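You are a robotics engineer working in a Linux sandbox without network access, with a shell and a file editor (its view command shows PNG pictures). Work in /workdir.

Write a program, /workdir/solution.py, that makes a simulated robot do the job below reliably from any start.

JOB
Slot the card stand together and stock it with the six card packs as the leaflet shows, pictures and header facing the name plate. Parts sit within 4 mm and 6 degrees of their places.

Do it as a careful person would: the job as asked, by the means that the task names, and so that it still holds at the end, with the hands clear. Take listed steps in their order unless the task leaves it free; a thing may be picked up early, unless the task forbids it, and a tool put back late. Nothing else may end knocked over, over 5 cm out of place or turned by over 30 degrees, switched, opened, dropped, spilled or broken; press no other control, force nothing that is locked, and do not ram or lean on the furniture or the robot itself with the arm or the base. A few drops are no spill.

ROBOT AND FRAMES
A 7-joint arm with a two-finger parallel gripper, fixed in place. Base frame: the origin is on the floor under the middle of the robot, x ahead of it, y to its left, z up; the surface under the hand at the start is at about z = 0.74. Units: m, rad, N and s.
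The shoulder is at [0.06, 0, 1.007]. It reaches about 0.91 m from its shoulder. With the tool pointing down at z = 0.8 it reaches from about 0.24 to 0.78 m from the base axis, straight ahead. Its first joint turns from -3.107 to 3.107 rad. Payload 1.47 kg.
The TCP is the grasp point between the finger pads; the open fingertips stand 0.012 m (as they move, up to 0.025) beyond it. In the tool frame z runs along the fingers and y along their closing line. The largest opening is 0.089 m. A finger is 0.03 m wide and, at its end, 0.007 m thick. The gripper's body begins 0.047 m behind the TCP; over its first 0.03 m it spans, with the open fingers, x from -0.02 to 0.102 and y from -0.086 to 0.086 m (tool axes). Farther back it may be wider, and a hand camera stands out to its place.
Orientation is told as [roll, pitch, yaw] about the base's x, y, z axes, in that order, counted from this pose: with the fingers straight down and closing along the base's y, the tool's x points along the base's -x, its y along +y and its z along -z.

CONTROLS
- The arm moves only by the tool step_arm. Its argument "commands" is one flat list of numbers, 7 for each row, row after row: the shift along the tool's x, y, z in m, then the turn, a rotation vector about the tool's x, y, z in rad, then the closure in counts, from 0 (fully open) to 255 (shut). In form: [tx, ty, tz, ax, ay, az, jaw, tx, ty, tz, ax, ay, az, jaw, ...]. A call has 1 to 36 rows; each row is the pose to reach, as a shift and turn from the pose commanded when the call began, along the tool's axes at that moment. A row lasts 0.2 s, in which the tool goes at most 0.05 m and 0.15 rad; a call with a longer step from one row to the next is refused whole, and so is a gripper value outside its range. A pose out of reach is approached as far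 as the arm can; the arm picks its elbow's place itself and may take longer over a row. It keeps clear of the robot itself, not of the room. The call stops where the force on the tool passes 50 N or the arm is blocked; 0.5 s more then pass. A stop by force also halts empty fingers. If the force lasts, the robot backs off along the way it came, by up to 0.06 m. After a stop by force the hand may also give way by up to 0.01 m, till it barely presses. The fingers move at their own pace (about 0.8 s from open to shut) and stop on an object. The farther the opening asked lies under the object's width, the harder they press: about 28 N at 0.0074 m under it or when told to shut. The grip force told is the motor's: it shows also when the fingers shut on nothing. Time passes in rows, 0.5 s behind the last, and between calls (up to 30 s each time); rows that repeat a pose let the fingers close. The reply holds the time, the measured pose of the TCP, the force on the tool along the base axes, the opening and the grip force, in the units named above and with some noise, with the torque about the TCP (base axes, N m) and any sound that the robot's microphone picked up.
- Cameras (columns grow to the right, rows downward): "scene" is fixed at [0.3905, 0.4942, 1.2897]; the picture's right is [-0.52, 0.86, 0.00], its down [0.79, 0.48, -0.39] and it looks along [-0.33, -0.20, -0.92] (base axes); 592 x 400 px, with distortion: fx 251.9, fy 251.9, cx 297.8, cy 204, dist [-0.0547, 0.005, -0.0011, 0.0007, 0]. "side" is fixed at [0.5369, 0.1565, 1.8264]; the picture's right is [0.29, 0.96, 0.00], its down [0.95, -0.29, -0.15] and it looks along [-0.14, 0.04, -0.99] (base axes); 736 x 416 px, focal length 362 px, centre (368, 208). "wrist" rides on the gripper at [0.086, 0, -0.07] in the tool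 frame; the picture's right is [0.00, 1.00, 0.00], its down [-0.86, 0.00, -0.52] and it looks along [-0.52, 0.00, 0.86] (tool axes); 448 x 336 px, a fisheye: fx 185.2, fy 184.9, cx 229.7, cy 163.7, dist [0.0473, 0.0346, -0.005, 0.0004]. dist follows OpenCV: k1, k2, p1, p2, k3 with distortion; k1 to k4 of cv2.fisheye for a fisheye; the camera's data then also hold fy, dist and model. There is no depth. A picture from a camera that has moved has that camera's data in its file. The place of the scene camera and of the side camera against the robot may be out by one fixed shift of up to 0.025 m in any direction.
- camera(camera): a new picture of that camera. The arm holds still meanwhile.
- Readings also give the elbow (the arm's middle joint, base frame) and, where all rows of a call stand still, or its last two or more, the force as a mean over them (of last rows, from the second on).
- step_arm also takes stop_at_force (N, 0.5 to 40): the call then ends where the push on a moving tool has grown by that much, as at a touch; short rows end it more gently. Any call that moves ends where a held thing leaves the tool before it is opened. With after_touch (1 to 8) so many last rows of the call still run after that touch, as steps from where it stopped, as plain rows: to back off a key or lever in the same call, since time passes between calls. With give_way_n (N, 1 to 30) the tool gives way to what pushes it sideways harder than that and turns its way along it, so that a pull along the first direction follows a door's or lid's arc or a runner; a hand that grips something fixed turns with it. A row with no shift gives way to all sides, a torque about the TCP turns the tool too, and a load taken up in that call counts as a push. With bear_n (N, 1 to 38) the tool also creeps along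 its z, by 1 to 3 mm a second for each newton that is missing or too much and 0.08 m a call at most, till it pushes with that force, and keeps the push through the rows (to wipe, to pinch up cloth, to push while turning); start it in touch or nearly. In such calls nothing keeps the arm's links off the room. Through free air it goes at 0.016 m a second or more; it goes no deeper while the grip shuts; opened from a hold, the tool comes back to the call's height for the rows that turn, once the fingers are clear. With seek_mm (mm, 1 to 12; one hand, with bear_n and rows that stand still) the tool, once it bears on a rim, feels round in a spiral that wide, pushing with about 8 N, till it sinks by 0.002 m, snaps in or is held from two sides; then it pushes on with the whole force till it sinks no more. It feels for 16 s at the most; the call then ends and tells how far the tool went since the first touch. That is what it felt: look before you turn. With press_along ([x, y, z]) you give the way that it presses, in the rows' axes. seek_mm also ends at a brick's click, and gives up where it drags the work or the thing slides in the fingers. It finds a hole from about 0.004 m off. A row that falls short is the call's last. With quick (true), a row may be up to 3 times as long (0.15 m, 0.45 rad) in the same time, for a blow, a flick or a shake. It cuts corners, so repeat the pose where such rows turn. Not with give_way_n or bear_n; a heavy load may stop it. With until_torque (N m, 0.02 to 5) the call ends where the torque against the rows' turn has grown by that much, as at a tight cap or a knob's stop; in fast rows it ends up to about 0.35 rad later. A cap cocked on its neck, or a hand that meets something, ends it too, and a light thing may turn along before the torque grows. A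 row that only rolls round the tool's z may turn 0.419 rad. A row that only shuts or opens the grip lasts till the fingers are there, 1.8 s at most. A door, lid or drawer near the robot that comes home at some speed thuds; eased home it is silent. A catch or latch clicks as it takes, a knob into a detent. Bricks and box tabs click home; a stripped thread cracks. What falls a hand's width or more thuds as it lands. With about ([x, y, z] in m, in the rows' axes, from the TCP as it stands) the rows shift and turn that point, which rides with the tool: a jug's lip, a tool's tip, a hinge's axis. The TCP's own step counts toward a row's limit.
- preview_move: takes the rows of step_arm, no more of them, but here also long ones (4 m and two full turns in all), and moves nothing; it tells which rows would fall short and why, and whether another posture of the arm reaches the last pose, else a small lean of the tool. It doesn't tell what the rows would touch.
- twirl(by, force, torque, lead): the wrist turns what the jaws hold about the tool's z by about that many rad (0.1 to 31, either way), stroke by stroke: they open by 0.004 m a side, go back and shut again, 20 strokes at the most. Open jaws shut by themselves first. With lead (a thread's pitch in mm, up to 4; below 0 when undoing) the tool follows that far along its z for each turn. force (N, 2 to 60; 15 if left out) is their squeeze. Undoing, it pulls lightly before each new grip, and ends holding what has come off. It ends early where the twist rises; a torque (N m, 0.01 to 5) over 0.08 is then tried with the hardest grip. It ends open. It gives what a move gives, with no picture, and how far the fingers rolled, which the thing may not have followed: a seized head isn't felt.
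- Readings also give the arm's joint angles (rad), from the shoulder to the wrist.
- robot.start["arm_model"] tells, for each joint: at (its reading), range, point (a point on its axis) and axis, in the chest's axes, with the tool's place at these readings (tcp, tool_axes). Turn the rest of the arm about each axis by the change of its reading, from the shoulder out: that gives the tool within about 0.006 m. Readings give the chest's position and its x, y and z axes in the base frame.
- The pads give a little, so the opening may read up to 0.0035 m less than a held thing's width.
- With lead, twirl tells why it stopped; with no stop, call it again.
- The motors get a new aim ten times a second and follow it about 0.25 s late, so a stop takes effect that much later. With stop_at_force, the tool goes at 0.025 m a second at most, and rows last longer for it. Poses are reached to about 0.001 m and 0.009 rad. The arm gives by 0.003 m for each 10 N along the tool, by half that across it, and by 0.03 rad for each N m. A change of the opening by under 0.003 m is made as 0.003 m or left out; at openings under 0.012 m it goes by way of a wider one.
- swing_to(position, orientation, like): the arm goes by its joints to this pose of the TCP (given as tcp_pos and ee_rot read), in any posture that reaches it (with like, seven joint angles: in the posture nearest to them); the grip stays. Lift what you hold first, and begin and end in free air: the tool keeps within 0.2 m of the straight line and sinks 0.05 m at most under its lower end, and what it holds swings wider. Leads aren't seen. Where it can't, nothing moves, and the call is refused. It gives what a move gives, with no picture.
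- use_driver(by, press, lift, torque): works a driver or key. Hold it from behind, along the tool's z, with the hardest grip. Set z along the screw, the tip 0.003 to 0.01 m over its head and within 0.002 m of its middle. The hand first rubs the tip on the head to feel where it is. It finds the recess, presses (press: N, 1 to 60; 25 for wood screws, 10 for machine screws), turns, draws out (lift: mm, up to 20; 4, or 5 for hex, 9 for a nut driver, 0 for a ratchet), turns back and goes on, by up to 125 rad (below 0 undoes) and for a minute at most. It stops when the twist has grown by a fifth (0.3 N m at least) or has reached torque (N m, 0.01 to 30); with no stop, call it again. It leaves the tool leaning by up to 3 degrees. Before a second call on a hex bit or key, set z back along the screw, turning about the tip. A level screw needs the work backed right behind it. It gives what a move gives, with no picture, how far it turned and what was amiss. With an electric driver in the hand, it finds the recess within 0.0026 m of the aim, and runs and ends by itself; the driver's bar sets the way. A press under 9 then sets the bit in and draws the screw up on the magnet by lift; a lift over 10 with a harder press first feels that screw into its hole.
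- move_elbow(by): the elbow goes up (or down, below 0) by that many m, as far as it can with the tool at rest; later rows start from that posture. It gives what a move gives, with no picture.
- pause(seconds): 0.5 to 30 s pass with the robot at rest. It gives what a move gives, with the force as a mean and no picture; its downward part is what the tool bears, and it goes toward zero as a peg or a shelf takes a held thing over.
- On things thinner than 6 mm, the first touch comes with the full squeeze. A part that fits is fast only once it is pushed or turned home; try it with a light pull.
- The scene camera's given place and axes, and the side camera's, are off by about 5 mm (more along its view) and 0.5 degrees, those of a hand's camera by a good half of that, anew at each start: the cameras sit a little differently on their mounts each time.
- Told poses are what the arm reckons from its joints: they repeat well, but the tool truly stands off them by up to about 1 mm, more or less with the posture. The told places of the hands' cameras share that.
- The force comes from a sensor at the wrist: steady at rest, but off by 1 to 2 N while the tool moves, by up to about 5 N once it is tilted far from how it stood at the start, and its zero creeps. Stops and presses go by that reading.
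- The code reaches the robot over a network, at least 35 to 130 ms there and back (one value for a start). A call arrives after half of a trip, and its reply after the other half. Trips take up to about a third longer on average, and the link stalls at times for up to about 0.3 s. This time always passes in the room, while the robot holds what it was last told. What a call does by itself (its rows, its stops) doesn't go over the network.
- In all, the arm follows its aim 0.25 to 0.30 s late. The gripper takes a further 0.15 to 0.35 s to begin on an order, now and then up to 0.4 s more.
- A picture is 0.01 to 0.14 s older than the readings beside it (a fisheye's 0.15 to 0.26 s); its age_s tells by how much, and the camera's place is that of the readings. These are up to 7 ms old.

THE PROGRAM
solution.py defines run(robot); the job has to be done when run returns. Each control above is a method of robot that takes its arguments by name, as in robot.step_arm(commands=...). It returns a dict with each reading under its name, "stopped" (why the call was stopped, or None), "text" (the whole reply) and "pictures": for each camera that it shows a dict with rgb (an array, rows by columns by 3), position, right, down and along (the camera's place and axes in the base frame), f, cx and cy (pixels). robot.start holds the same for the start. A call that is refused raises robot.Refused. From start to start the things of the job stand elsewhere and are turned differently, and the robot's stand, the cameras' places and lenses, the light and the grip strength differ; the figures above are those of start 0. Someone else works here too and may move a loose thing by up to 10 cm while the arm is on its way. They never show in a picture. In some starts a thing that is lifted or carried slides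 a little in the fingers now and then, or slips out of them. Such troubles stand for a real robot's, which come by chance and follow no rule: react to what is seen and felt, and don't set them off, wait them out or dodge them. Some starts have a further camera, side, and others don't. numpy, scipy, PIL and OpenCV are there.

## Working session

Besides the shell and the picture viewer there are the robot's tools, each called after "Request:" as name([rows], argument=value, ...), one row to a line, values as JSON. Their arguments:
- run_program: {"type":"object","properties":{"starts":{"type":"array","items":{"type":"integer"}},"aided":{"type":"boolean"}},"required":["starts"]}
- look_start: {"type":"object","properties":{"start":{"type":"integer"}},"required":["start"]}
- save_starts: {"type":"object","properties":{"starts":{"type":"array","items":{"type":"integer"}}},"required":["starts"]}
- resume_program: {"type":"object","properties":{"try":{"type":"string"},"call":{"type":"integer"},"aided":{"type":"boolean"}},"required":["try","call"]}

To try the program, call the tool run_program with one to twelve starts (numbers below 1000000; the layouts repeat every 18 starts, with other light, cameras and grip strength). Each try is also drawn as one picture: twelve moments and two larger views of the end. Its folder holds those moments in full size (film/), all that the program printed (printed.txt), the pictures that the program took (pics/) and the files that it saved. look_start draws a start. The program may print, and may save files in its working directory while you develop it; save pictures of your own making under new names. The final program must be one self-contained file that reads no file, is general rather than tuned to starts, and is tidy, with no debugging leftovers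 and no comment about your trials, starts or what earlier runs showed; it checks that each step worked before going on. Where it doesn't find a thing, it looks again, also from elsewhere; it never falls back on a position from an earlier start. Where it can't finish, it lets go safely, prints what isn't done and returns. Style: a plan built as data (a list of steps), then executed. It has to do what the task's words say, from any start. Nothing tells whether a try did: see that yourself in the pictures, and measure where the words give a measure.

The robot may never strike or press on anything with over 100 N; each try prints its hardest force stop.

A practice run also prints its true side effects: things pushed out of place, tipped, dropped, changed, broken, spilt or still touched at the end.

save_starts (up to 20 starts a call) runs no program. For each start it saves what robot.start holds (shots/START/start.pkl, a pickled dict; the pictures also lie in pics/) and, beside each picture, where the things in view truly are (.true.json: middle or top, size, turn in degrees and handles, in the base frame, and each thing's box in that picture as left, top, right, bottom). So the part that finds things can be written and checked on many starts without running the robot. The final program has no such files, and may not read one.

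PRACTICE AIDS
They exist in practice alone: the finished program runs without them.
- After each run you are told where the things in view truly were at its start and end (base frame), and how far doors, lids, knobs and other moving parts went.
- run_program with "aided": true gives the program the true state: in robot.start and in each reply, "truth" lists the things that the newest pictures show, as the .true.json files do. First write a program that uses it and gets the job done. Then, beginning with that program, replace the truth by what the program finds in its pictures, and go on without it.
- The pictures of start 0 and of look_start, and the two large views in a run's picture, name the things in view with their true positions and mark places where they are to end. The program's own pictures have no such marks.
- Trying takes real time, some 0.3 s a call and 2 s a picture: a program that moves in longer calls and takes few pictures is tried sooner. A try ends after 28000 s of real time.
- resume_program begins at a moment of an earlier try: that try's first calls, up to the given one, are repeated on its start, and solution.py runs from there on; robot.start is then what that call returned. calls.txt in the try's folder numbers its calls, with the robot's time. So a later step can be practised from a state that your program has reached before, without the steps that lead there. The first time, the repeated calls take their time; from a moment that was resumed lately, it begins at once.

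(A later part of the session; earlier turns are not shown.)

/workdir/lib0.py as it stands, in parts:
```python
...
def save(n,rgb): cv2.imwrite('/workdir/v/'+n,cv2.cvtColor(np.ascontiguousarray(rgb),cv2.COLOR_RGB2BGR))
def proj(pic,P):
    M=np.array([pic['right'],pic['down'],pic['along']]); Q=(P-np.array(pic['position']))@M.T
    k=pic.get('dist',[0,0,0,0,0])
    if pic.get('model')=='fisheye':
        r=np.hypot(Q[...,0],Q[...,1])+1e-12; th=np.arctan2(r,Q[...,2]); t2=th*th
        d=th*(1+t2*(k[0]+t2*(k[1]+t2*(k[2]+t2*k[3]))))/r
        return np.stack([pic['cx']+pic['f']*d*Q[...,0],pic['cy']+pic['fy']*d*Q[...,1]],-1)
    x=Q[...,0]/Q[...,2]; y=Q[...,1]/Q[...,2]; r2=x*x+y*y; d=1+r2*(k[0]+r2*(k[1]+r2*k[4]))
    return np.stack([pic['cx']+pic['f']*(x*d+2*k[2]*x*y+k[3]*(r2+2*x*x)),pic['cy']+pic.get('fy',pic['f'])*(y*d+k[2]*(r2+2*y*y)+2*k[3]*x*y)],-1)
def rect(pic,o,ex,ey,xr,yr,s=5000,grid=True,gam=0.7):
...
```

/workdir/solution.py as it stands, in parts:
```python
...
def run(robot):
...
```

View /workdir/v/s.png

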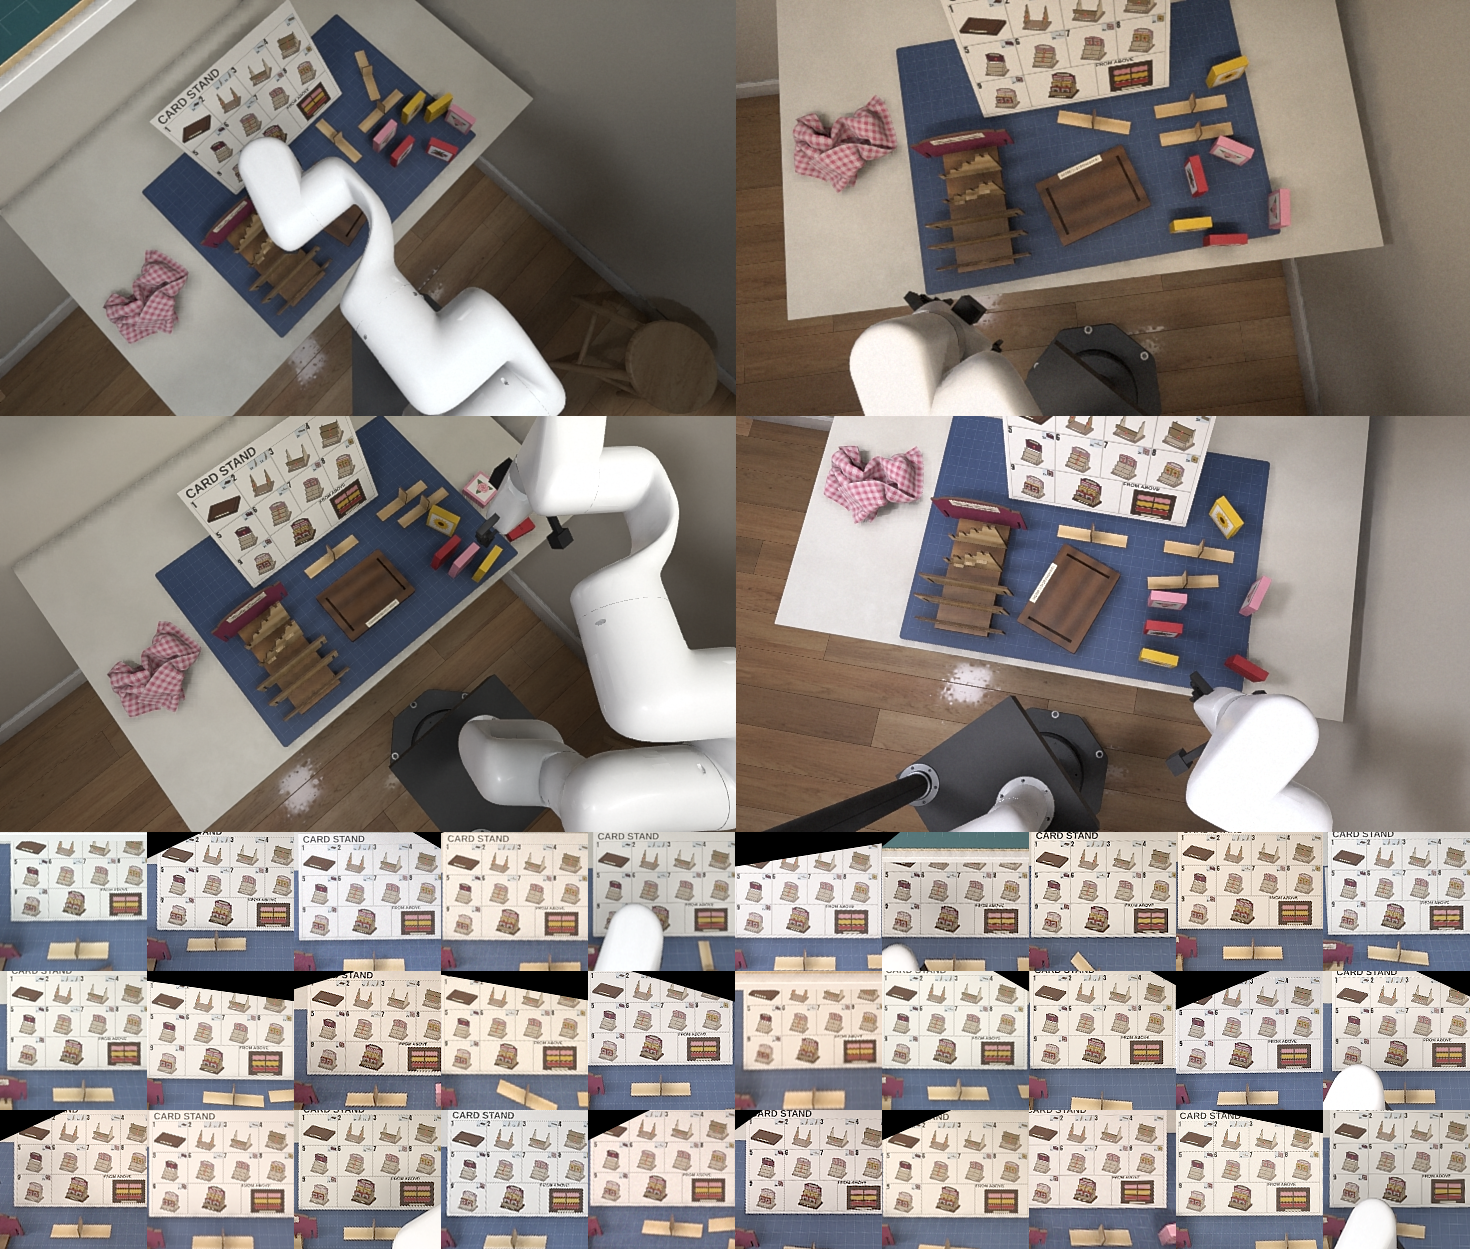

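```bash
cd /workdir; mkdir -p src; cat > src/a_geometry.py <<'E'
"""Slots the card stand together and stocks it with the six card packs."""
import itertools

import cv2
import numpy as np
from scipy.spatial.transform import Rotation

MM = 0.001
DEG = np.pi / 180
X, Y, Z = np.eye(3)


# ---------------------------------------------------------------- poses

def frame(rotation=np.eye(3), position=(0, 0, 0)):
    pose = np.eye(4)
    pose[:3, :3], pose[:3, 3] = rotation, position
    return pose


def shift(x=0.0, y=0.0, z=0.0):
    return frame(position=(x, y, z))


def turn(axis, angle):
    return frame(Rotation.from_rotvec(np.multiply(axis, angle)).as_matrix())


def flat(x, y, z, yaw):
    return shift(x, y, z) @ turn(Z, yaw)


def twist(step):
    return frame(Rotation.from_rotvec(step[3:]).as_matrix(), step[:3])


def untwist(pose):
    return np.r_[pose[:3, 3], Rotation.from_matrix(pose[:3, :3]).as_rotvec()]


def inverse(pose):
    return frame(pose[:3, :3].T, -pose[:3, :3].T @ pose[:3, 3])


def apply(pose, points):
    return np.asarray(points) @ pose[:3, :3].T + pose[:3, 3]


def moved(pose, offset):
    return shift(*offset) @ pose


def unit(vectors):
    return vectors / (np.linalg.norm(vectors, axis=-1, keepdims=True) + 1e-12)


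def yaw_of(pose):
    return np.arctan2(pose[1, 0], pose[0, 0])


def wrap(angle):
    return (angle + np.pi) % (2 * np.pi) - np.pi


def apart(a, b):
    """Distance and angle between two poses."""
    step = untwist(inverse(a) @ b)
    return np.linalg.norm(step[:3]), np.linalg.norm(step[3:])


# ---------------------------------------------------------------- shapes

def box(x, y, z):
    """A box from its spans in mm, as its middle and half size in m."""
    spans = np.array([x, y, z], float) * MM
    return np.array([spans.mean(1), np.ptp(spans, axis=1) / 2])


def oblong(u, v):
    return [(u[0], v[0]), (u[1], v[0]), (u[1], v[1]), (u[0], v[1])]


def prism(outline, axis, span, only=None):
    """Edges of an anticlockwise outline (mm) drawn out along an axis.

    An edge is its two ends and, for each of its faces, the normal and the way across.
    """
    w, u, v = np.roll(np.eye(3), -axis, axis=0)
    ring = [(a * u + b * v) * MM for a, b in outline]
    low, high = (w * s * MM for s in span)
    edges = []
    for k, here in enumerate(ring):
        before, after = ring[k - 1], ring[(k + 1) % len(ring)]
        out, last = unit(np.cross(after - here, w)), unit(np.cross(here - before, w))
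        depth = -out * min(np.ptp(np.array(ring) @ out), 0.03)
        edges.append((here + high, after + high, w, depth, out, low - high))
        edges.append((here + low, after + low, -w, depth, out, high - low))
        if np.cross(last, out) @ w > 0.5:
            edges.append((here + low, here + high, last, before - here, out, after - here))
    return [e for e in edges if only is None or only((e[0] + e[1]) / 2 / MM)]


def mark(outline, axis, level, facing):
    """Edges of an outline drawn on a face."""
    edges = prism(outline, axis, (level, level))
    normal = np.eye(3)[axis] * facing
    return [(a, b, normal, across, normal, -unit(across)) for a, b, n, across, _, _ in edges if n[axis] > 0.5]


class Shape:
    """A thing's edges, as points to look for in pictures, and the boxes that it fills."""

    def __init__(self, edges, boxes, spacing=0.003):
        self.boxes = np.array(boxes)
        rows = []
        for a, b, *faces in edges:
            length = np.linalg.norm(b - a)
            count = max(1, int((length - 0.003) / spacing))
            for at in length / 2 + (np.arange(count) - (count - 1) / 2) * spacing:
                rows.append([a + unit(b - a) * at, unit(b - a), *faces])
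        rows = np.array(rows).reshape(-1, 6, 3)
        self.points, self.tangents = rows[:, 0], rows[:, 1]
        self.normals, self.across = rows[:, [2, 4]], rows[:, [3, 5]]

E
cat > src/c_camera.py <<'E'

# ---------------------------------------------------------------- pictures

class Picture:
    """A picture with its lens, its told place and the state of the hand."""

    def __init__(self, data, tool=None, width=0.0):
        self.rgb = data["rgb"].astype(np.float32)
        axes = np.array([data["right"], data["down"], data["along"]]).T
        self.told = frame(Rotation.from_matrix(axes).as_matrix(), data["position"])
        self.pose = self.told
        self.focal = np.array([data["f"], data.get("fy", data["f"])])
        self.centre = np.array([data["cx"], data["cy"]])
        self.dist = data.get("dist", np.zeros(5))
        self.fisheye = data.get("model") == "fisheye"
        self.tool, self.width = tool, width

    def pixels(self, local):
        """Pixels of points given in the camera's frame."""
        k = self.dist
        if self.fisheye:
            off = np.hypot(local[..., 0], local[..., 1]) + 1e-12
            angle = np.arctan2(off, local[..., 2])
            a2 = angle * angle
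            plane = local[..., :2] * (angle * (1 + a2 * (k[0] + a2 * (k[1] + a2 * (k[2] + a2 * k[3])))) / off)[..., None]
        else:
            plane = local[..., :2] / np.maximum(local[..., 2:], 1e-3)
            r2 = np.minimum((plane * plane).sum(-1, keepdims=True), 4)
            plane = plane * (1 + r2 * (k[0] + r2 * k[1]))
        return plane * self.focal + self.centre

    def project(self, points):
        return self.pixels(apply(inverse(self.pose), points))

    def inside(self, pixels, margin=3):
        height, width = self.rgb.shape[:2]
        ok = (pixels > margin).all(-1) & (pixels[..., 0] < width - 1 - margin) & (pixels[..., 1] < height - 1 - margin)
        return ok & (np.linalg.norm(pixels - self.centre, axis=-1) < LENS_CIRCLE - margin) if self.fisheye else ok


def sample(image, pixels, method=cv2.INTER_LINEAR):
    grid = pixels.astype(np.float32).reshape(-1, pixels.shape[-2], 2)
    values = cv2.remap(image, grid, None, method)
    return values.reshape(pixels.shape[:-1] + image.shape[2:])


def hidden(eye, points, pose, boxes, grow=0.0):
    """Which points lie behind one of the boxes, seen from the eye."""
    back = inverse(pose)
    start = apply(back, points)
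    way = apply(back, eye) - start
    way = np.where(np.abs(way) < 1e-9, 1e-9, way)[:, None]
    middle = (boxes[:, 0] - start[:, None]) / way
    half = (boxes[:, 1] + grow) / np.abs(way)
    return (np.maximum((middle - half).max(-1), 0) < np.minimum((middle + half).min(-1), 1)).any(-1)


class Body:
    """A thing with a pose. Its give is how far, in its own axes, a fit may expect it to be off."""

    def __init__(self, name, shape, pose, give=np.zeros(6), parent=None):
        self.name, self.shape, self.local, self.give, self.parent = name, shape, pose, give, parent

    @property
    def pose(self):
        return self.local if self.parent is None else self.parent.pose @ self.local

    def put(self, pose, parent=None):
        self.parent = parent
        self.local = pose if parent is None else inverse(parent.pose) @ pose


def give(x=0.0, y=0.0, z=0.0, roll=0.0, pitch=0.0, yaw=0.0):
    """Uncertainties in mm and degrees."""
    return np.r_[np.array([x, y, z]) * MM, np.array([roll, pitch, yaw]) * DEG]


def clear_edges(picture, body, blockers):
    """The edge points of a body that the picture shows well: places, pixels and normals."""
    shape, pose, eye = body.shape, body.pose, picture.pose[:3, 3]
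    to_camera = inverse(picture.pose) @ pose
    facing = np.einsum("nkj,nj->nk", shape.normals, unit(apply(inverse(pose), eye) - shape.points))
    pixels = picture.pixels(apply(to_camera, shape.points))
    along = picture.pixels(apply(to_camera, shape.points + MM * shape.tangents)) - pixels
    normals = unit(along)[:, ::-1] * (1, -1)
    spread = picture.pixels(apply(to_camera, shape.points[:, None] + shape.across)) - pixels[:, None]
    spread = np.abs(np.einsum("nkj,nj->nk", spread, normals))
    sliver = ((facing > 0) & (spread > 0.35) & (spread < 2.4)).any(1)
    keep = ((facing > 0) & (spread >= 2.4)).any(1) & ~sliver & picture.inside(pixels, 6)
    keep &= np.linalg.norm(along, axis=1) > 0.15
    index = np.flatnonzero(keep)
    raised = apply(pose, shape.points + 0.3 * MM * shape.normals.sum(1))
    index = index[~hidden(eye, raised[index], pose, shape.boxes)]
    for other_pose, boxes, grow in blockers:
        index = index[~hidden(eye, raised[index] + 0.004 * unit(eye - raised[index]), other_pose, boxes, grow)]
    return index, pixels[index], normals[index]


def seek_edges(picture, pixels, normals, reach):
    """The likeliest colour step near each pixel, along its normal: its offset and strength."""
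    steps = np.arange(-reach - 1, reach + 1.01, 0.25)
    lines = pixels[:, None] + steps[:, None] * normals[:, None]
    sideways = (normals[:, ::-1] * (1, -1))[:, None]
    colours = sum(sample(picture.rgb, lines + k * sideways, cv2.INTER_CUBIC) for k in (-1, 0, 1)) / 3
    slope = colours[:, 6:] - colours[:, :-6]
    grey = slope.mean(-1, keepdims=True)
    level = colours.mean((1, 2))[:, None] + 12
    strength = np.sqrt(grey[..., 0] ** 2 + 1.5 * ((slope - grey) ** 2).sum(-1)) / level
    left, middle, right = strength[:, :-2], strength[:, 1:-1], strength[:, 2:]
    at = steps[4:-4]
    rank = np.sqrt(middle) * np.exp(-(at / reach) ** 2) * ((middle >= left) & (middle > right))
    rows, best = np.arange(len(pixels)), rank.argmax(1)
    left, middle, right = left[rows, best], middle[rows, best], right[rows, best]
    fine = 0.125 * (left - right) / np.minimum(left - 2 * middle + right, -1e-6)
    return at[best] + np.clip(fine, -0.2, 0.2), middle * (rank[rows, best] > 0)


def fit(pictures, bodies, others=(), reach=(4, 2.5, 1.5, 1.5), free=None, mount=None):
    """Moves bodies till their edges lie on the edges in the pictures.

    free names the bodies that may move (all by default). With a mount, the camera's place on the
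    hand is fitted too. Gives, for each body, the share and number of its edge points that were found.
    """
    free = list(bodies if free is None else free) + ([mount] if mount else [])
    column = {body: 6 * k for k, body in enumerate(free)}
    sigma = np.concatenate([body.give for body in free] + [SWAY for _ in pictures if len(pictures) > 1]) + 1e-7
    total = np.zeros(len(sigma))
    sways = [np.eye(4) for _ in pictures]
    base = [p.told @ mount.local if mount else p.pose for p in pictures]
    found = {}
    for radius in reach:
        matches, found = [], {body: np.zeros(2) for body in bodies}
        for k, picture in enumerate(pictures):
            for body in bodies:
                blockers = [(o.pose, o.shape.boxes, MM) for o in (*bodies, *others) if o is not body]
                blockers.append((picture.tool, hand_boxes(picture.width)[:-2], 2.5 * MM))
                index, pixels, normals = clear_edges(picture, body, blockers)
                if len(index):
                    offset, strength = seek_edges(picture, pixels, normals, radius)
                    weight = np.clip((strength - 0.035) / 0.1, 0, 1)
                    found[body] += ((weight > 0.1) & (np.abs(offset) < 0.8)).sum(), len(index)
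                    matches.append((k, body, body.shape.points[index], pixels + offset[:, None] * normals, normals, weight))
        for scale in np.geomspace(radius / 2, max(radius / 5, 0.35), 4):
            matrix, vector = np.diag(sigma ** -2), -total / sigma ** 2
            for k, body, points, target, normals, weight in matches:
                picture = pictures[k]
                back = inverse(picture.pose)
                local = apply(back @ body.pose, points)
                pixels = picture.pixels(local)
                miss = ((target - pixels) * normals).sum(1)
                slope = ((picture.pixels(local[:, None] + 1e-5 * np.eye(3)) - pixels[:, None]) * normals[:, None]).sum(-1) / 1e-5
                links, link = [], body
                while link is not None:
                    if link in column:
                        links.append((column[link], back @ link.pose, 1))
                    link = link.parent
                if mount:
                    links.append((column[mount], np.eye(4), -1))
                if len(pictures) > 1:
                    links.append((6 * (len(free) + k), back @ picture.tool, -1))
                rows = np.zeros((len(points), len(sigma)))
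                for at, pose, sign in links:
                    rows[:, at:at + 3] = sign * slope @ pose[:3, :3]
                    rows[:, at + 3:at + 6] = sign * np.cross(local - pose[:3, 3], slope) @ pose[:3, :3]
                trust = weight / (1 + (miss / scale) ** 2) ** 2 / EDGE_NOISE ** 2
                matrix += rows.T @ (rows * trust[:, None])
                vector += rows.T @ (trust * miss)
            step = sigma * np.linalg.solve(matrix * np.outer(sigma, sigma), vector * sigma)
            total += step
            for body, at in column.items():
                body.local = body.local @ twist(step[at:at + 6])
            for k, picture in enumerate(pictures):
                if len(pictures) > 1:
                    sways[k] = sways[k] @ twist(step[6 * (len(free) + k):][:6])
                seat = picture.told @ mount.local if mount else base[k]
                picture.pose = picture.tool @ sways[k] @ inverse(picture.tool) @ seat
    return {body: (hits / max(count, 1), int(hits)) for body, (hits, count) in found.items()}

E
cat > src/b_parts.py <<'E'

# ---------------------------------------------------------------- the robot

SHOULDER = np.array([0.06, 0.0, 1.007])
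DOWN = frame(np.diag([-1.0, 1.0, -1.0]))
FULL_OPENING = 0.0889
LENS_CIRCLE = 222
EDGE_NOISE = 0.8
SWAY = np.r_[np.full(3, 0.4 * MM), np.full(3, 0.06 * DEG)]


def fingertip(width):
    """How far the fingertips stand beyond the TCP at an opening."""
    return np.sqrt(0.055 ** 2 - (width / 2 - 0.009) ** 2) - 0.0299


def hand_boxes(width):
    """The hand in the tool frame: each finger from its pad up, then body, wrist, and last the camera."""
    half, tip = width / 2 / MM, fingertip(width) / MM
    boxes = []
    for side in (1, -1):
        for wide, y, z in ((15.5, (0, 7), (39, 0)), (9, (7, 13.5), (39, 9.5)), (15.5, (0, 18), (52, 38)),
                           (13, (0, 35), (72, 51))):
            boxes.append(box((-wide, wide), (side * (half + y[0]), side * (half + y[1])), (tip - z[0], tip - z[1])))
        boxes.append(box((-8, 8), (side * 30, side * (52 + 0.78 * half)), (-85, -33 - 0.3 * half)))
    return np.array(boxes + [box((-27, 27), (-52, 52), (-90, -45)), box((-36, 36), (-52, 52), (-150, -90)),
                             box((-58, -30), (-22, 22), (-123, -81)), box((-52, 52), (-52, 52), (-290, -150)),
                             box((70, 113), (-14, 14), (-102, -62)), box((30, 80), (-7, 7), (-135, -88))])

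E
cat > dev.py <<'E'
import glob,sys,types,pickle,json
def source(): return ''.join(open(f).read() for f in sorted(glob.glob('/workdir/src/[a-y]_*.py')))
open('/workdir/sol.py','w').write(source())
from sol import *
from lib0 import save,rect,start,truth
np.set_printoptions(suppress=True,precision=3,linewidth=200)
def load(run,name='log.pkl'): return pickle.load(open(glob.glob(f'/workdir/runs/{run}_*')[0]+'/'+name,'rb'))
def pic_of(l): return Picture(l['pic'],frame(l['R'],l['p']),l['width'])
def asdict(p): return dict(rgb=p.rgb.astype(np.uint8),position=p.pose[:3,3],right=p.pose[:3,0],down=p.pose[:3,1],along=p.pose[:3,2],f=p.focal[0],fy=p.focal[1],cx=p.centre[0],cy=p.centre[1],dist=p.dist,model='fisheye' if p.fisheye else 'radial')
def fmt(T): v=untwist(T); return np.r_[v[:3]/MM,v[3:]/DEG].round(2)
def overlay(p,bodies,others=(),s=3,crop=None):
    im=p.rgb/np.percentile(p.rgb,99.5); im=(np.clip(im,0,1)**0.7*255).astype(np.uint8); im=cv2.resize(im,None,fx=s,fy=s,interpolation=cv2.INTER_CUBIC)
    for b in bodies:
        bl=[(o.pose,o.shape.boxes,MM) for o in (*bodies,*others) if o is not b]+[(p.tool,hand_boxes(p.width)[:-2],2.5*MM)]
        i,px,n=clear_edges(p,b,bl)
        if not len(i): continue
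        o,st=seek_edges(p,px,n,1.5)
        for q,oo,ss in zip(px,o,st):
            cv2.circle(im,tuple((((q+.5)*s-.5)*16).astype(int)),14,(0,255,0) if abs(oo)<.8 and ss>.045 else (255,0,0),-1,cv2.LINE_AA,4)
    if crop is not None: im=im[crop[1]*s:crop[3]*s,crop[0]*s:crop[2]*s]
    return im[::-1,::-1]
def grid(ims,nc):
    h=max(i.shape[0] for i in ims); w=max(i.shape[1] for i in ims)
    ims=[np.pad(i,((0,h-i.shape[0]),(0,w-i.shape[1]),(0,0))) for i in ims]
    while len(ims)%nc: ims.append(ims[0]*0)
    return np.vstack([np.hstack(ims[i:i+nc]) for i in range(0,len(ims),nc)])
E
cat > t1.py <<'E'
from dev import *
L=load('004')
PL=Shape(prism(oblong((-105,105),(-75,75)),2,(-18,0),lambda m:m[2]>-10),[box((-105,105),(-75,75),(-18,0))])
pl=Body('pl',PL,flat(.46,.205,.764,-45*DEG),give(5,5,1,0,0,2))
mount=Body('m',None,np.eye(4),give(3,3,3,.4,.4,.4))
ids=[1,2,3,4,12,13,15,17,22,23,24,25]
P=[pic_of(L[i]) for i in ids]
print(fit(P,[pl],reach=(10,6,4,2.5,1.5,1.5),mount=mount),fmt(pl.pose),fmt(mount.local))
for p in P: print(fmt(p.pose@inverse(p.told@mount.local)@p.tool@inverse(frame(position=p.tool[:3,3])@frame(p.tool[:3,:3])))*0+fmt(inverse(p.tool)@p.pose@inverse(p.told@mount.local)@p.tool))
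pickle.dump(mount.local,open('mount3.pkl','wb'))
T=pl.pose
save('s.png',grid([rect(asdict(P[k]),T[:3,3],T[:3,0],T[:3,1],(-.115,.115),(-.085,.085),4000) for k in (1,2,3,8)],2))
E
python3 t1.py
```

```text
{<sol.Body object at 0x7f93ebd63cb0>: (np.float64(0.9679358717434869), 1932)} [459.75 204.48 761.27  -0.    -0.   -44.97] [ 0.86 -1.42  4.33  0.07  0.27 -0.24]
[ 0.39  0.05 -0.02 -0.    0.03  0.  ]
[ 0.62  0.27  0.13 -0.02  0.03 -0.  ]
[-0.13  0.48  0.14 -0.03 -0.01  0.  ]
[ 0.59 -0.02 -0.13  0.    0.03 -0.01]
[-0.05 -0.13 -0.14  0.03 -0.01  0.01]
[ 0.16  0.39  0.34 -0.07  0.02  0.  ]
[-0.26 -0.24 -0.23  0.05 -0.01 -0.04]
[ 0.   -0.05 -0.01  0.01 -0.   -0.01]
[-0.08 -0.3  -0.19 -0.01  0.    0.  ]
[-0.4   0.01 -0.05 -0.   -0.02 -0.01]
[-0.44 -0.1  -0.05 -0.   -0.04  0.04]
[-0.42 -0.35  0.3   0.05 -0.03  0.01]
```

View /workdir/v/s.png

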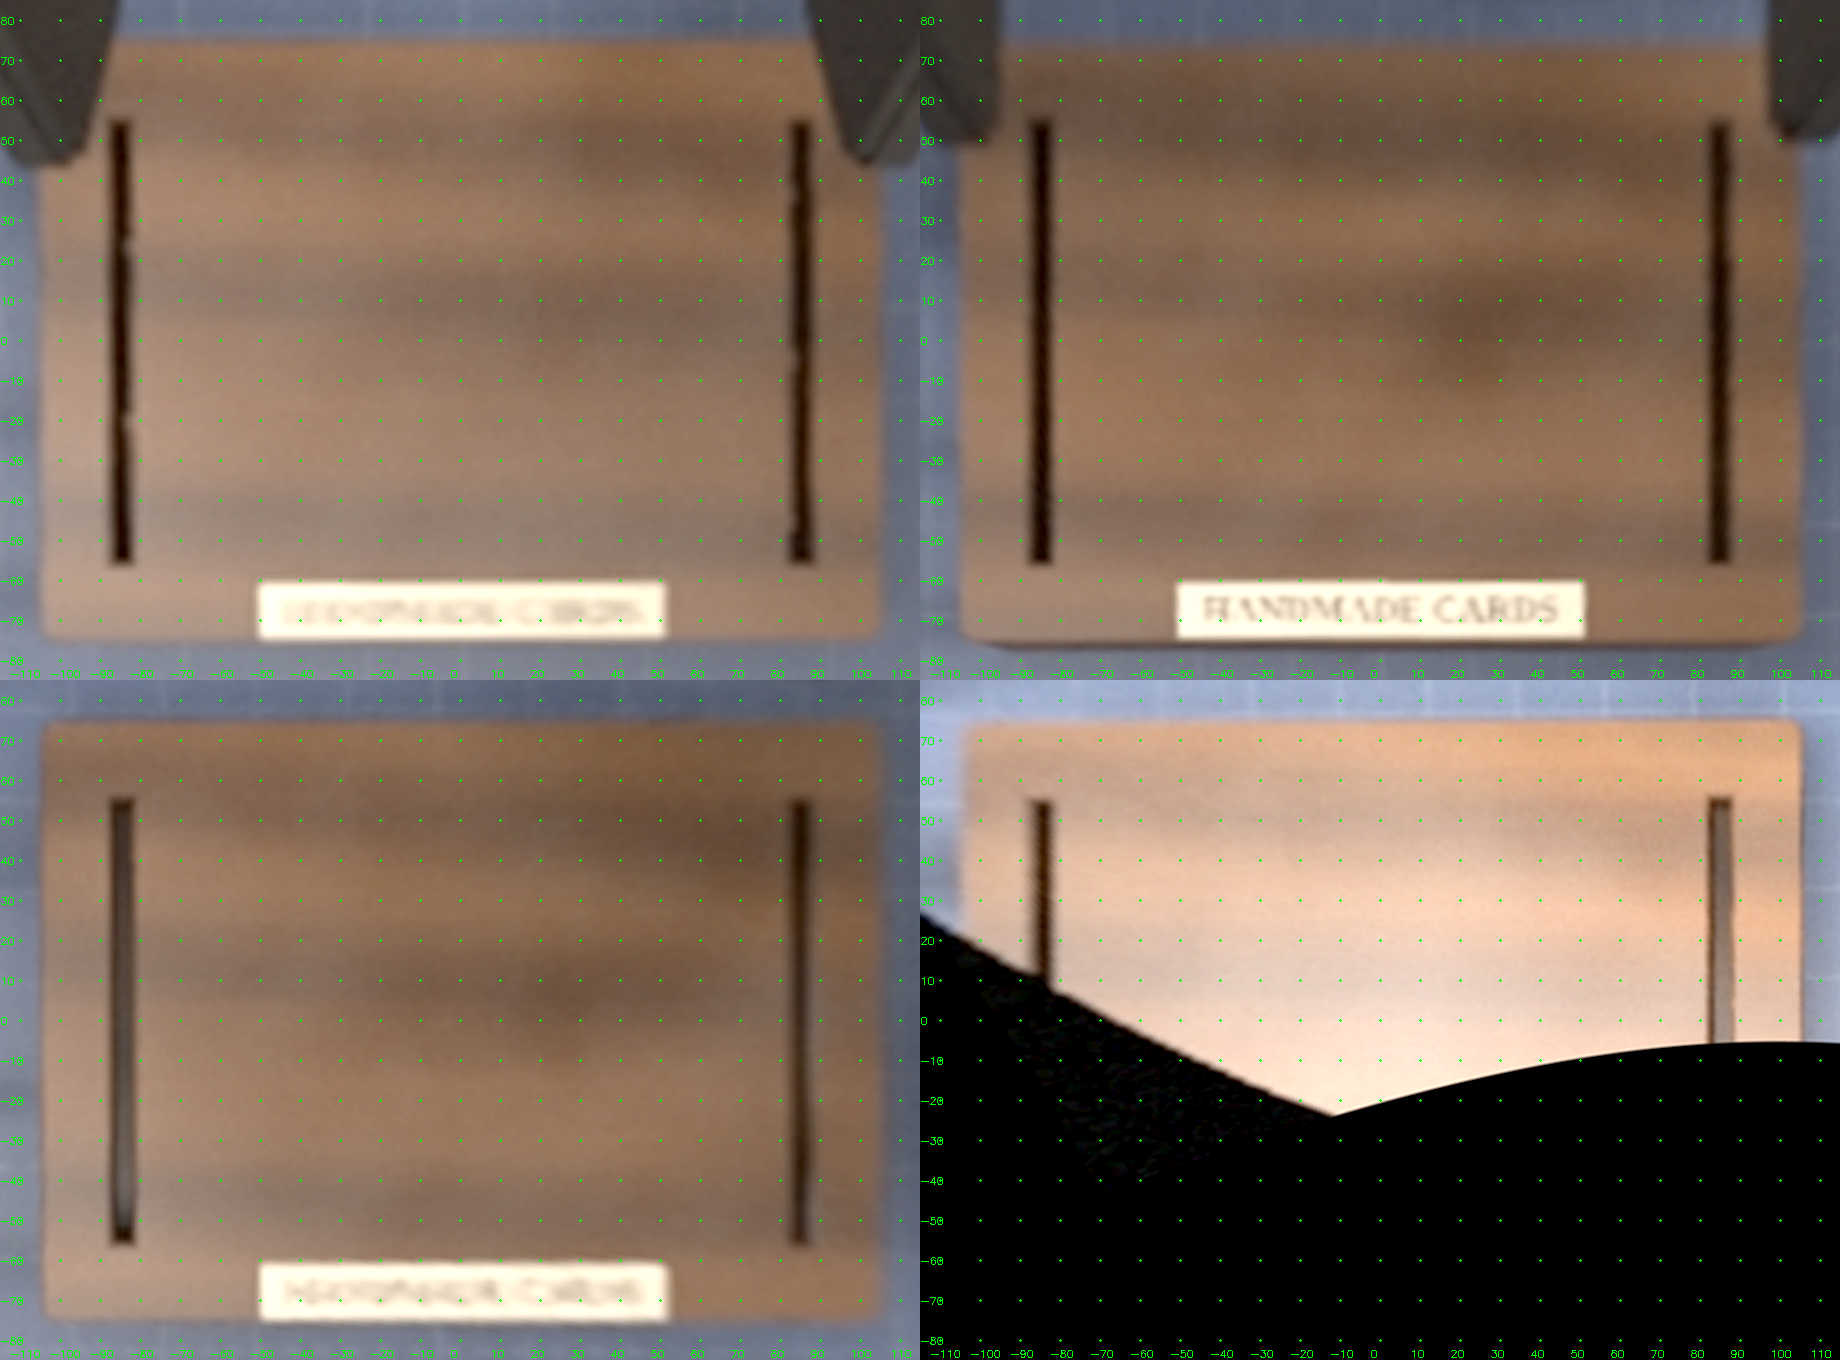

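```bash
cd /workdir; cat > t1.py <<'E'
from dev import *
import sol
L=load('004')
E=prism(oblong((-105,105),(-75,75)),2,(-18,0),lambda m:m[2]>-10)
for c in (-85,85): E+=mark(oblong((c-3.2,c+3.2),(-55.7,55.7)),2,0,1)
E+=mark(oblong((-50,50),(-74,-61)),2,0.3,1)
PL=Shape(E,[box((-105,105),(-75,75),(-18,0))])
for g in (1,1.6,2.2):
  for variant in (0,1):
    pl=Body('pl',PL,flat(.46,.205,.764,-45*DEG),give(5,5,10,0,0,2))
    mount=Body('m',None,np.eye(4),give(3,3,3,.4,.4,.4))
    ids=[1,2,3,4,5,12,13,14,15,16,17,21,22,23,24,25]
    P=[pic_of(L[i]) for i in ids]
    for p in P:
        p.rgb=(p.rgb/255)**g*255*1.6**(g-1)
        if variant:
            c=np.array([.0863,0,-.0687]); p.told=frame(p.told[:3,:3],p.tool[:3,3]+p.tool[:3,:3]@c); p.pose=p.told
    r=fit(P,[pl],reach=(10,6,4,2.5,1.5,1.5),mount=mount); 
    S=np.array([fmt(inverse(p.tool)@p.pose@inverse(p.told@mount.local)@p.tool) for p in P])
    print(g,variant,list(r.values())[0][0].round(3),fmt(pl.pose),fmt(mount.local),S.std(0))
    if variant: continue
    acc={}
    for p in P:
        i,px,n=clear_edges(p,pl,[(p.tool,hand_boxes(p.width)[:-2],2.5*MM)]); o,s=seek_edges(p,px,n,1.5)
        q=PL.points[i]; t=PL.tangents[i]; d=np.where(abs(t[:,:1])>.5,Y,X)
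        k=((p.project(apply(pl.pose,q+MM*d))-px)*n).sum(1)
        for a,b,oo,kk,ss in zip(q,d,o,k,s):
            if ss>.06 and abs(oo)<1.2 and abs(kk)>.5 and a[2]>-.001: acc.setdefault(('x' if b[0] else 'y',float((a@b/MM).round(1))),[]).append(oo/kk)
    print('   ',{k:round(float(np.median(v)),2) for k,v in sorted(acc.items())})
E
python3 t1.py
```

```text
1 0 0.935 [460.53 204.36 760.24   0.     0.   -45.  ] [ 0.65 -1.84  5.48 -0.04  0.26 -0.18] [0.437 0.291 0.191 0.027 0.035 0.026]
    {('x', -105.0): -0.01, ('x', -88.2): 0.6, ('x', -81.8): -0.33, ('x', -50.0): -0.63, ('x', 50.0): 0.56, ('x', 81.8): 0.11, ('x', 88.2): -0.9, ('x', 105.0): -0.03, ('y', -75.0): 0.21, ('y', -74.0): -0.44, ('y', -61.0): 0.47, ('y', -55.7): -0.1, ('y', 55.7): -0.44, ('y', 75.0): -0.09}
1 1 0.939 [460.21 204.82 761.92  -0.    -0.   -45.02] [ 0.54 -0.9   4.08 -0.05  0.26 -0.16] [0.471 0.328 0.192 0.027 0.042 0.031]
1.6 0 0.976 [460.7  204.52 760.56  -0.     0.   -44.99] [ 0.66 -1.15  5.16  0.04  0.26 -0.17] [0.522 0.422 0.242 0.036 0.038 0.026]
    {('x', -105.0): 0.02, ('x', -88.2): 0.12, ('x', -81.8): 0.04, ('x', -50.0): -0.46, ('x', 50.0): 0.47, ('x', 81.8): -0.06, ('x', 88.2): -0.38, ('x', 105.0): 0.0, ('y', -75.0): 0.31, ('y', -74.0): -0.27, ('y', -61.0): 0.31, ('y', -55.7): -0.67, ('y', 55.7): -0.16, ('y', 75.0): -0.1}
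1.6 1 0.976 [460.39 204.98 762.18  -0.     0.   -45.01] [ 0.57 -0.18  3.82  0.04  0.26 -0.15] [0.563 0.445 0.25  0.035 0.045 0.029]
2.2 0 0.972 [460.74 204.62 760.72  -0.     0.   -44.99] [ 0.58 -0.91  4.98  0.06  0.28 -0.16] [0.537 0.499 0.267 0.04  0.038 0.027]
    {('x', -105.0): 0.12, ('x', -88.2): -0.18, ('x', -81.8): 0.3, ('x', -50.0): -0.19, ('x', 50.0): 0.32, ('x', 81.8): -0.23, ('x', 88.2): 0.0, ('x', 105.0): -0.06, ('y', -75.0): 0.46, ('y', -74.0): -0.16, ('y', -61.0): 0.18, ('y', -55.7): -1.06, ('y', 55.7): 0.12, ('y', 75.0): -0.13}
2.2 1 0.972 [460.44 205.07 762.32  -0.     0.   -45.02] [ 0.48  0.05  3.67  0.06  0.27 -0.14] [0.581 0.509 0.277 0.041 0.044 0.03 ]
```

```bash
cd /workdir; sed -i 's/self.rgb = data\["rgb"\].astype(np.float32)/self.rgb = data["rgb"].astype(np.float32) ** 2 \/ 255/; s/level = colours.mean((1, 2))\[:, None\] + 12/level = 1.6 * colours.mean((1, 2))[:, None] + 4/' src/c_camera.py; sed -i 's/rgb=p.rgb.astype(np.uint8)/rgb=np.sqrt(p.rgb*255).astype(np.uint8)/; s/(np.clip(im,0,1)\*\*0.7\*255)/(np.clip(im,0,1)**0.35*255)/' dev.py; cat > t1.py <<'E'
from dev import *
L=load('004')
E=prism(oblong((-105,105),(-75,75)),2,(-18,0),lambda m:m[2]>-5 and m[1]>-70)
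for c in (-85,85): E+=mark(oblong((c-3.2,c+3.2),(-56,56)),2,0,1)
PL=Shape(E,[box((-105,105),(-75,75),(-18,0))])
pl=Body('pl',PL,flat(.46,.205,.764,-45*DEG),give(5,5,0.3,0,0,2))
mount=Body('m',None,np.eye(4),give(3,3,3,.4,.4,.4))
ids=[1,2,3,4,5,12,13,14,15,16,17,21,22,23,24,25]
P=[pic_of(L[i]) for i in ids]
r=fit(P,[pl],reach=(10,6,4,2.5,1.5,1.5),mount=mount); print(fmt(pl.pose),fmt(mount.local))
pickle.dump(mount.local,open('mount3.pkl','wb'))
acc={}
for p in P:
    i,px,n=clear_edges(p,pl,[(p.tool,hand_boxes(p.width)[:-2],2.5*MM)]); o,s=seek_edges(p,px,n,1.5)
    q=PL.points[i]; t=PL.tangents[i]; d=np.where(abs(t[:,:1])>.5,Y,X)
    k=((p.project(apply(pl.pose,q+MM*d))-px)*n).sum(1)
    for a,b,oo,kk,ss in zip(q,d,o,k,s):
        if ss>.06 and abs(oo)<1.2 and abs(kk)>.5 and a[2]>-.001: acc.setdefault(('x' if b[0] else 'y',float((a@b/MM).round(1))),[]).append(oo/kk)
print('   ',{k:round(float(np.median(v)),2) for k,v in sorted(acc.items())})
A={}
for i,l in enumerate(L):
    p=pic_of(l); p.pose=p.told@mount.local; A[i]=asdict(p)
for i,p in zip(ids,P): A[i]=asdict(p)
K=flat(.1982,.297,.746,-45*DEG); ex,n=K[:3,0],K[:3,1]; o=K[:3,3]
a=[rect(A[i],o+n*.2475+Z*.006,ex,Z,(-.11,.11),(-.01,.135),4000) for i in (13,16)]
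b=[rect(A[12],o+Z*.0,ex,n,(-.16,.66),(-.12,.52),1000,grid=False),rect(A[17],o+Z*.02,-n,ex,(-.28,.03),(-.075,.075),2800)]
b[0]=rect(A[1],o,ex,n,(-.16,.66),(-.12,.52),1000,grid=False)
for x in range(-100,660,100):
    for y in range(-100,520,100): cv2.circle(b[0],(x+160,520-y),2,(0,255,0),-1)
save('s.png',grid(a+b,2))
pickle.dump(A,open('A3.pkl','wb'))
E
python3 t1.py
```

```text
[460.72 204.19 763.69   0.     0.   -44.94] [ 0.25  1.03  2.63  0.18  0.29 -0.21]
    {('x', -105.0): 0.12, ('x', -88.2): -0.03, ('x', -81.8): 0.27, ('x', 81.8): -0.2, ('x', 88.2): -0.12, ('x', 105.0): -0.05, ('y', -56.0): -0.04, ('y', 56.0): 0.19, ('y', 75.0): -0.03}
```

View /workdir/v/s.png

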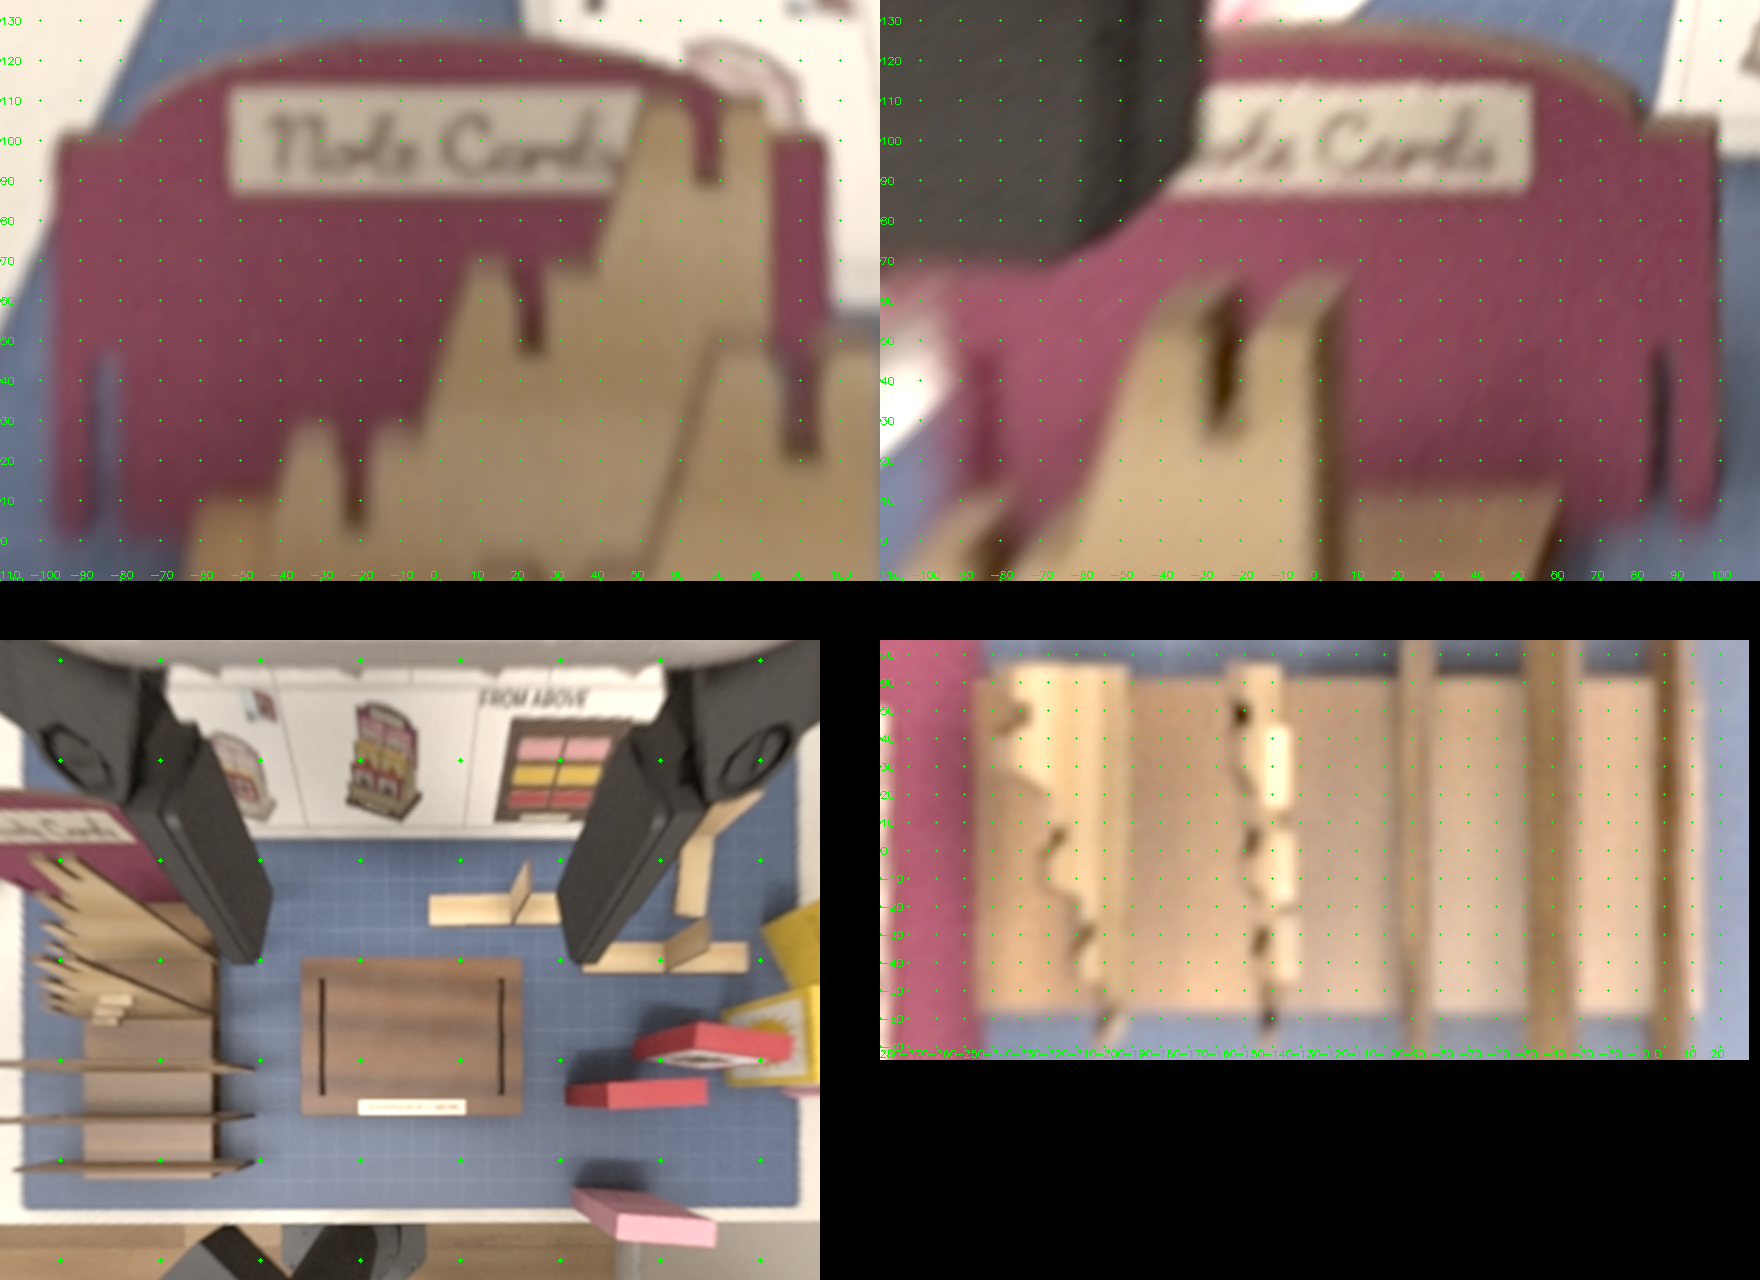

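```bash
cd /workdir; cat > t2.py <<'E'
from dev import *
from scipy.optimize import least_squares
from lib0 import proj
A=pickle.load(open('A3.pkl','rb')); K=flat(.1982,.297,.746,-45*DEG)
def px(x,y): return np.array([447-x/2.2,285-y/2.2])
for name,obs in dict(bl=[(10,px(203,474)),(8,px(215,622)),(11,px(43,433))],br=[(11,px(666,491)),(10,px(868,450)),(8,px(853,583))],tl=[(8,px(168,111)),(9,px(9,147))],tr=[(8,px(899,133)),(9,px(690,100))]).items():
    r=least_squares(lambda p:np.concatenate([proj(A[i],p)-u for i,u in obs]),[.75,.45,.9]); print(name,apply(inverse(K),r.x)*1000,abs(r.fun).max().round(1))
E
python3 t2.py
```

```text
bl [ 43.393 316.673   5.455] 0.9
br [464.408 317.85    6.176] 0.7
tl [ 40.628 467.842 265.542] 0.5
tr [461.811 467.593 266.801] 0.8
```

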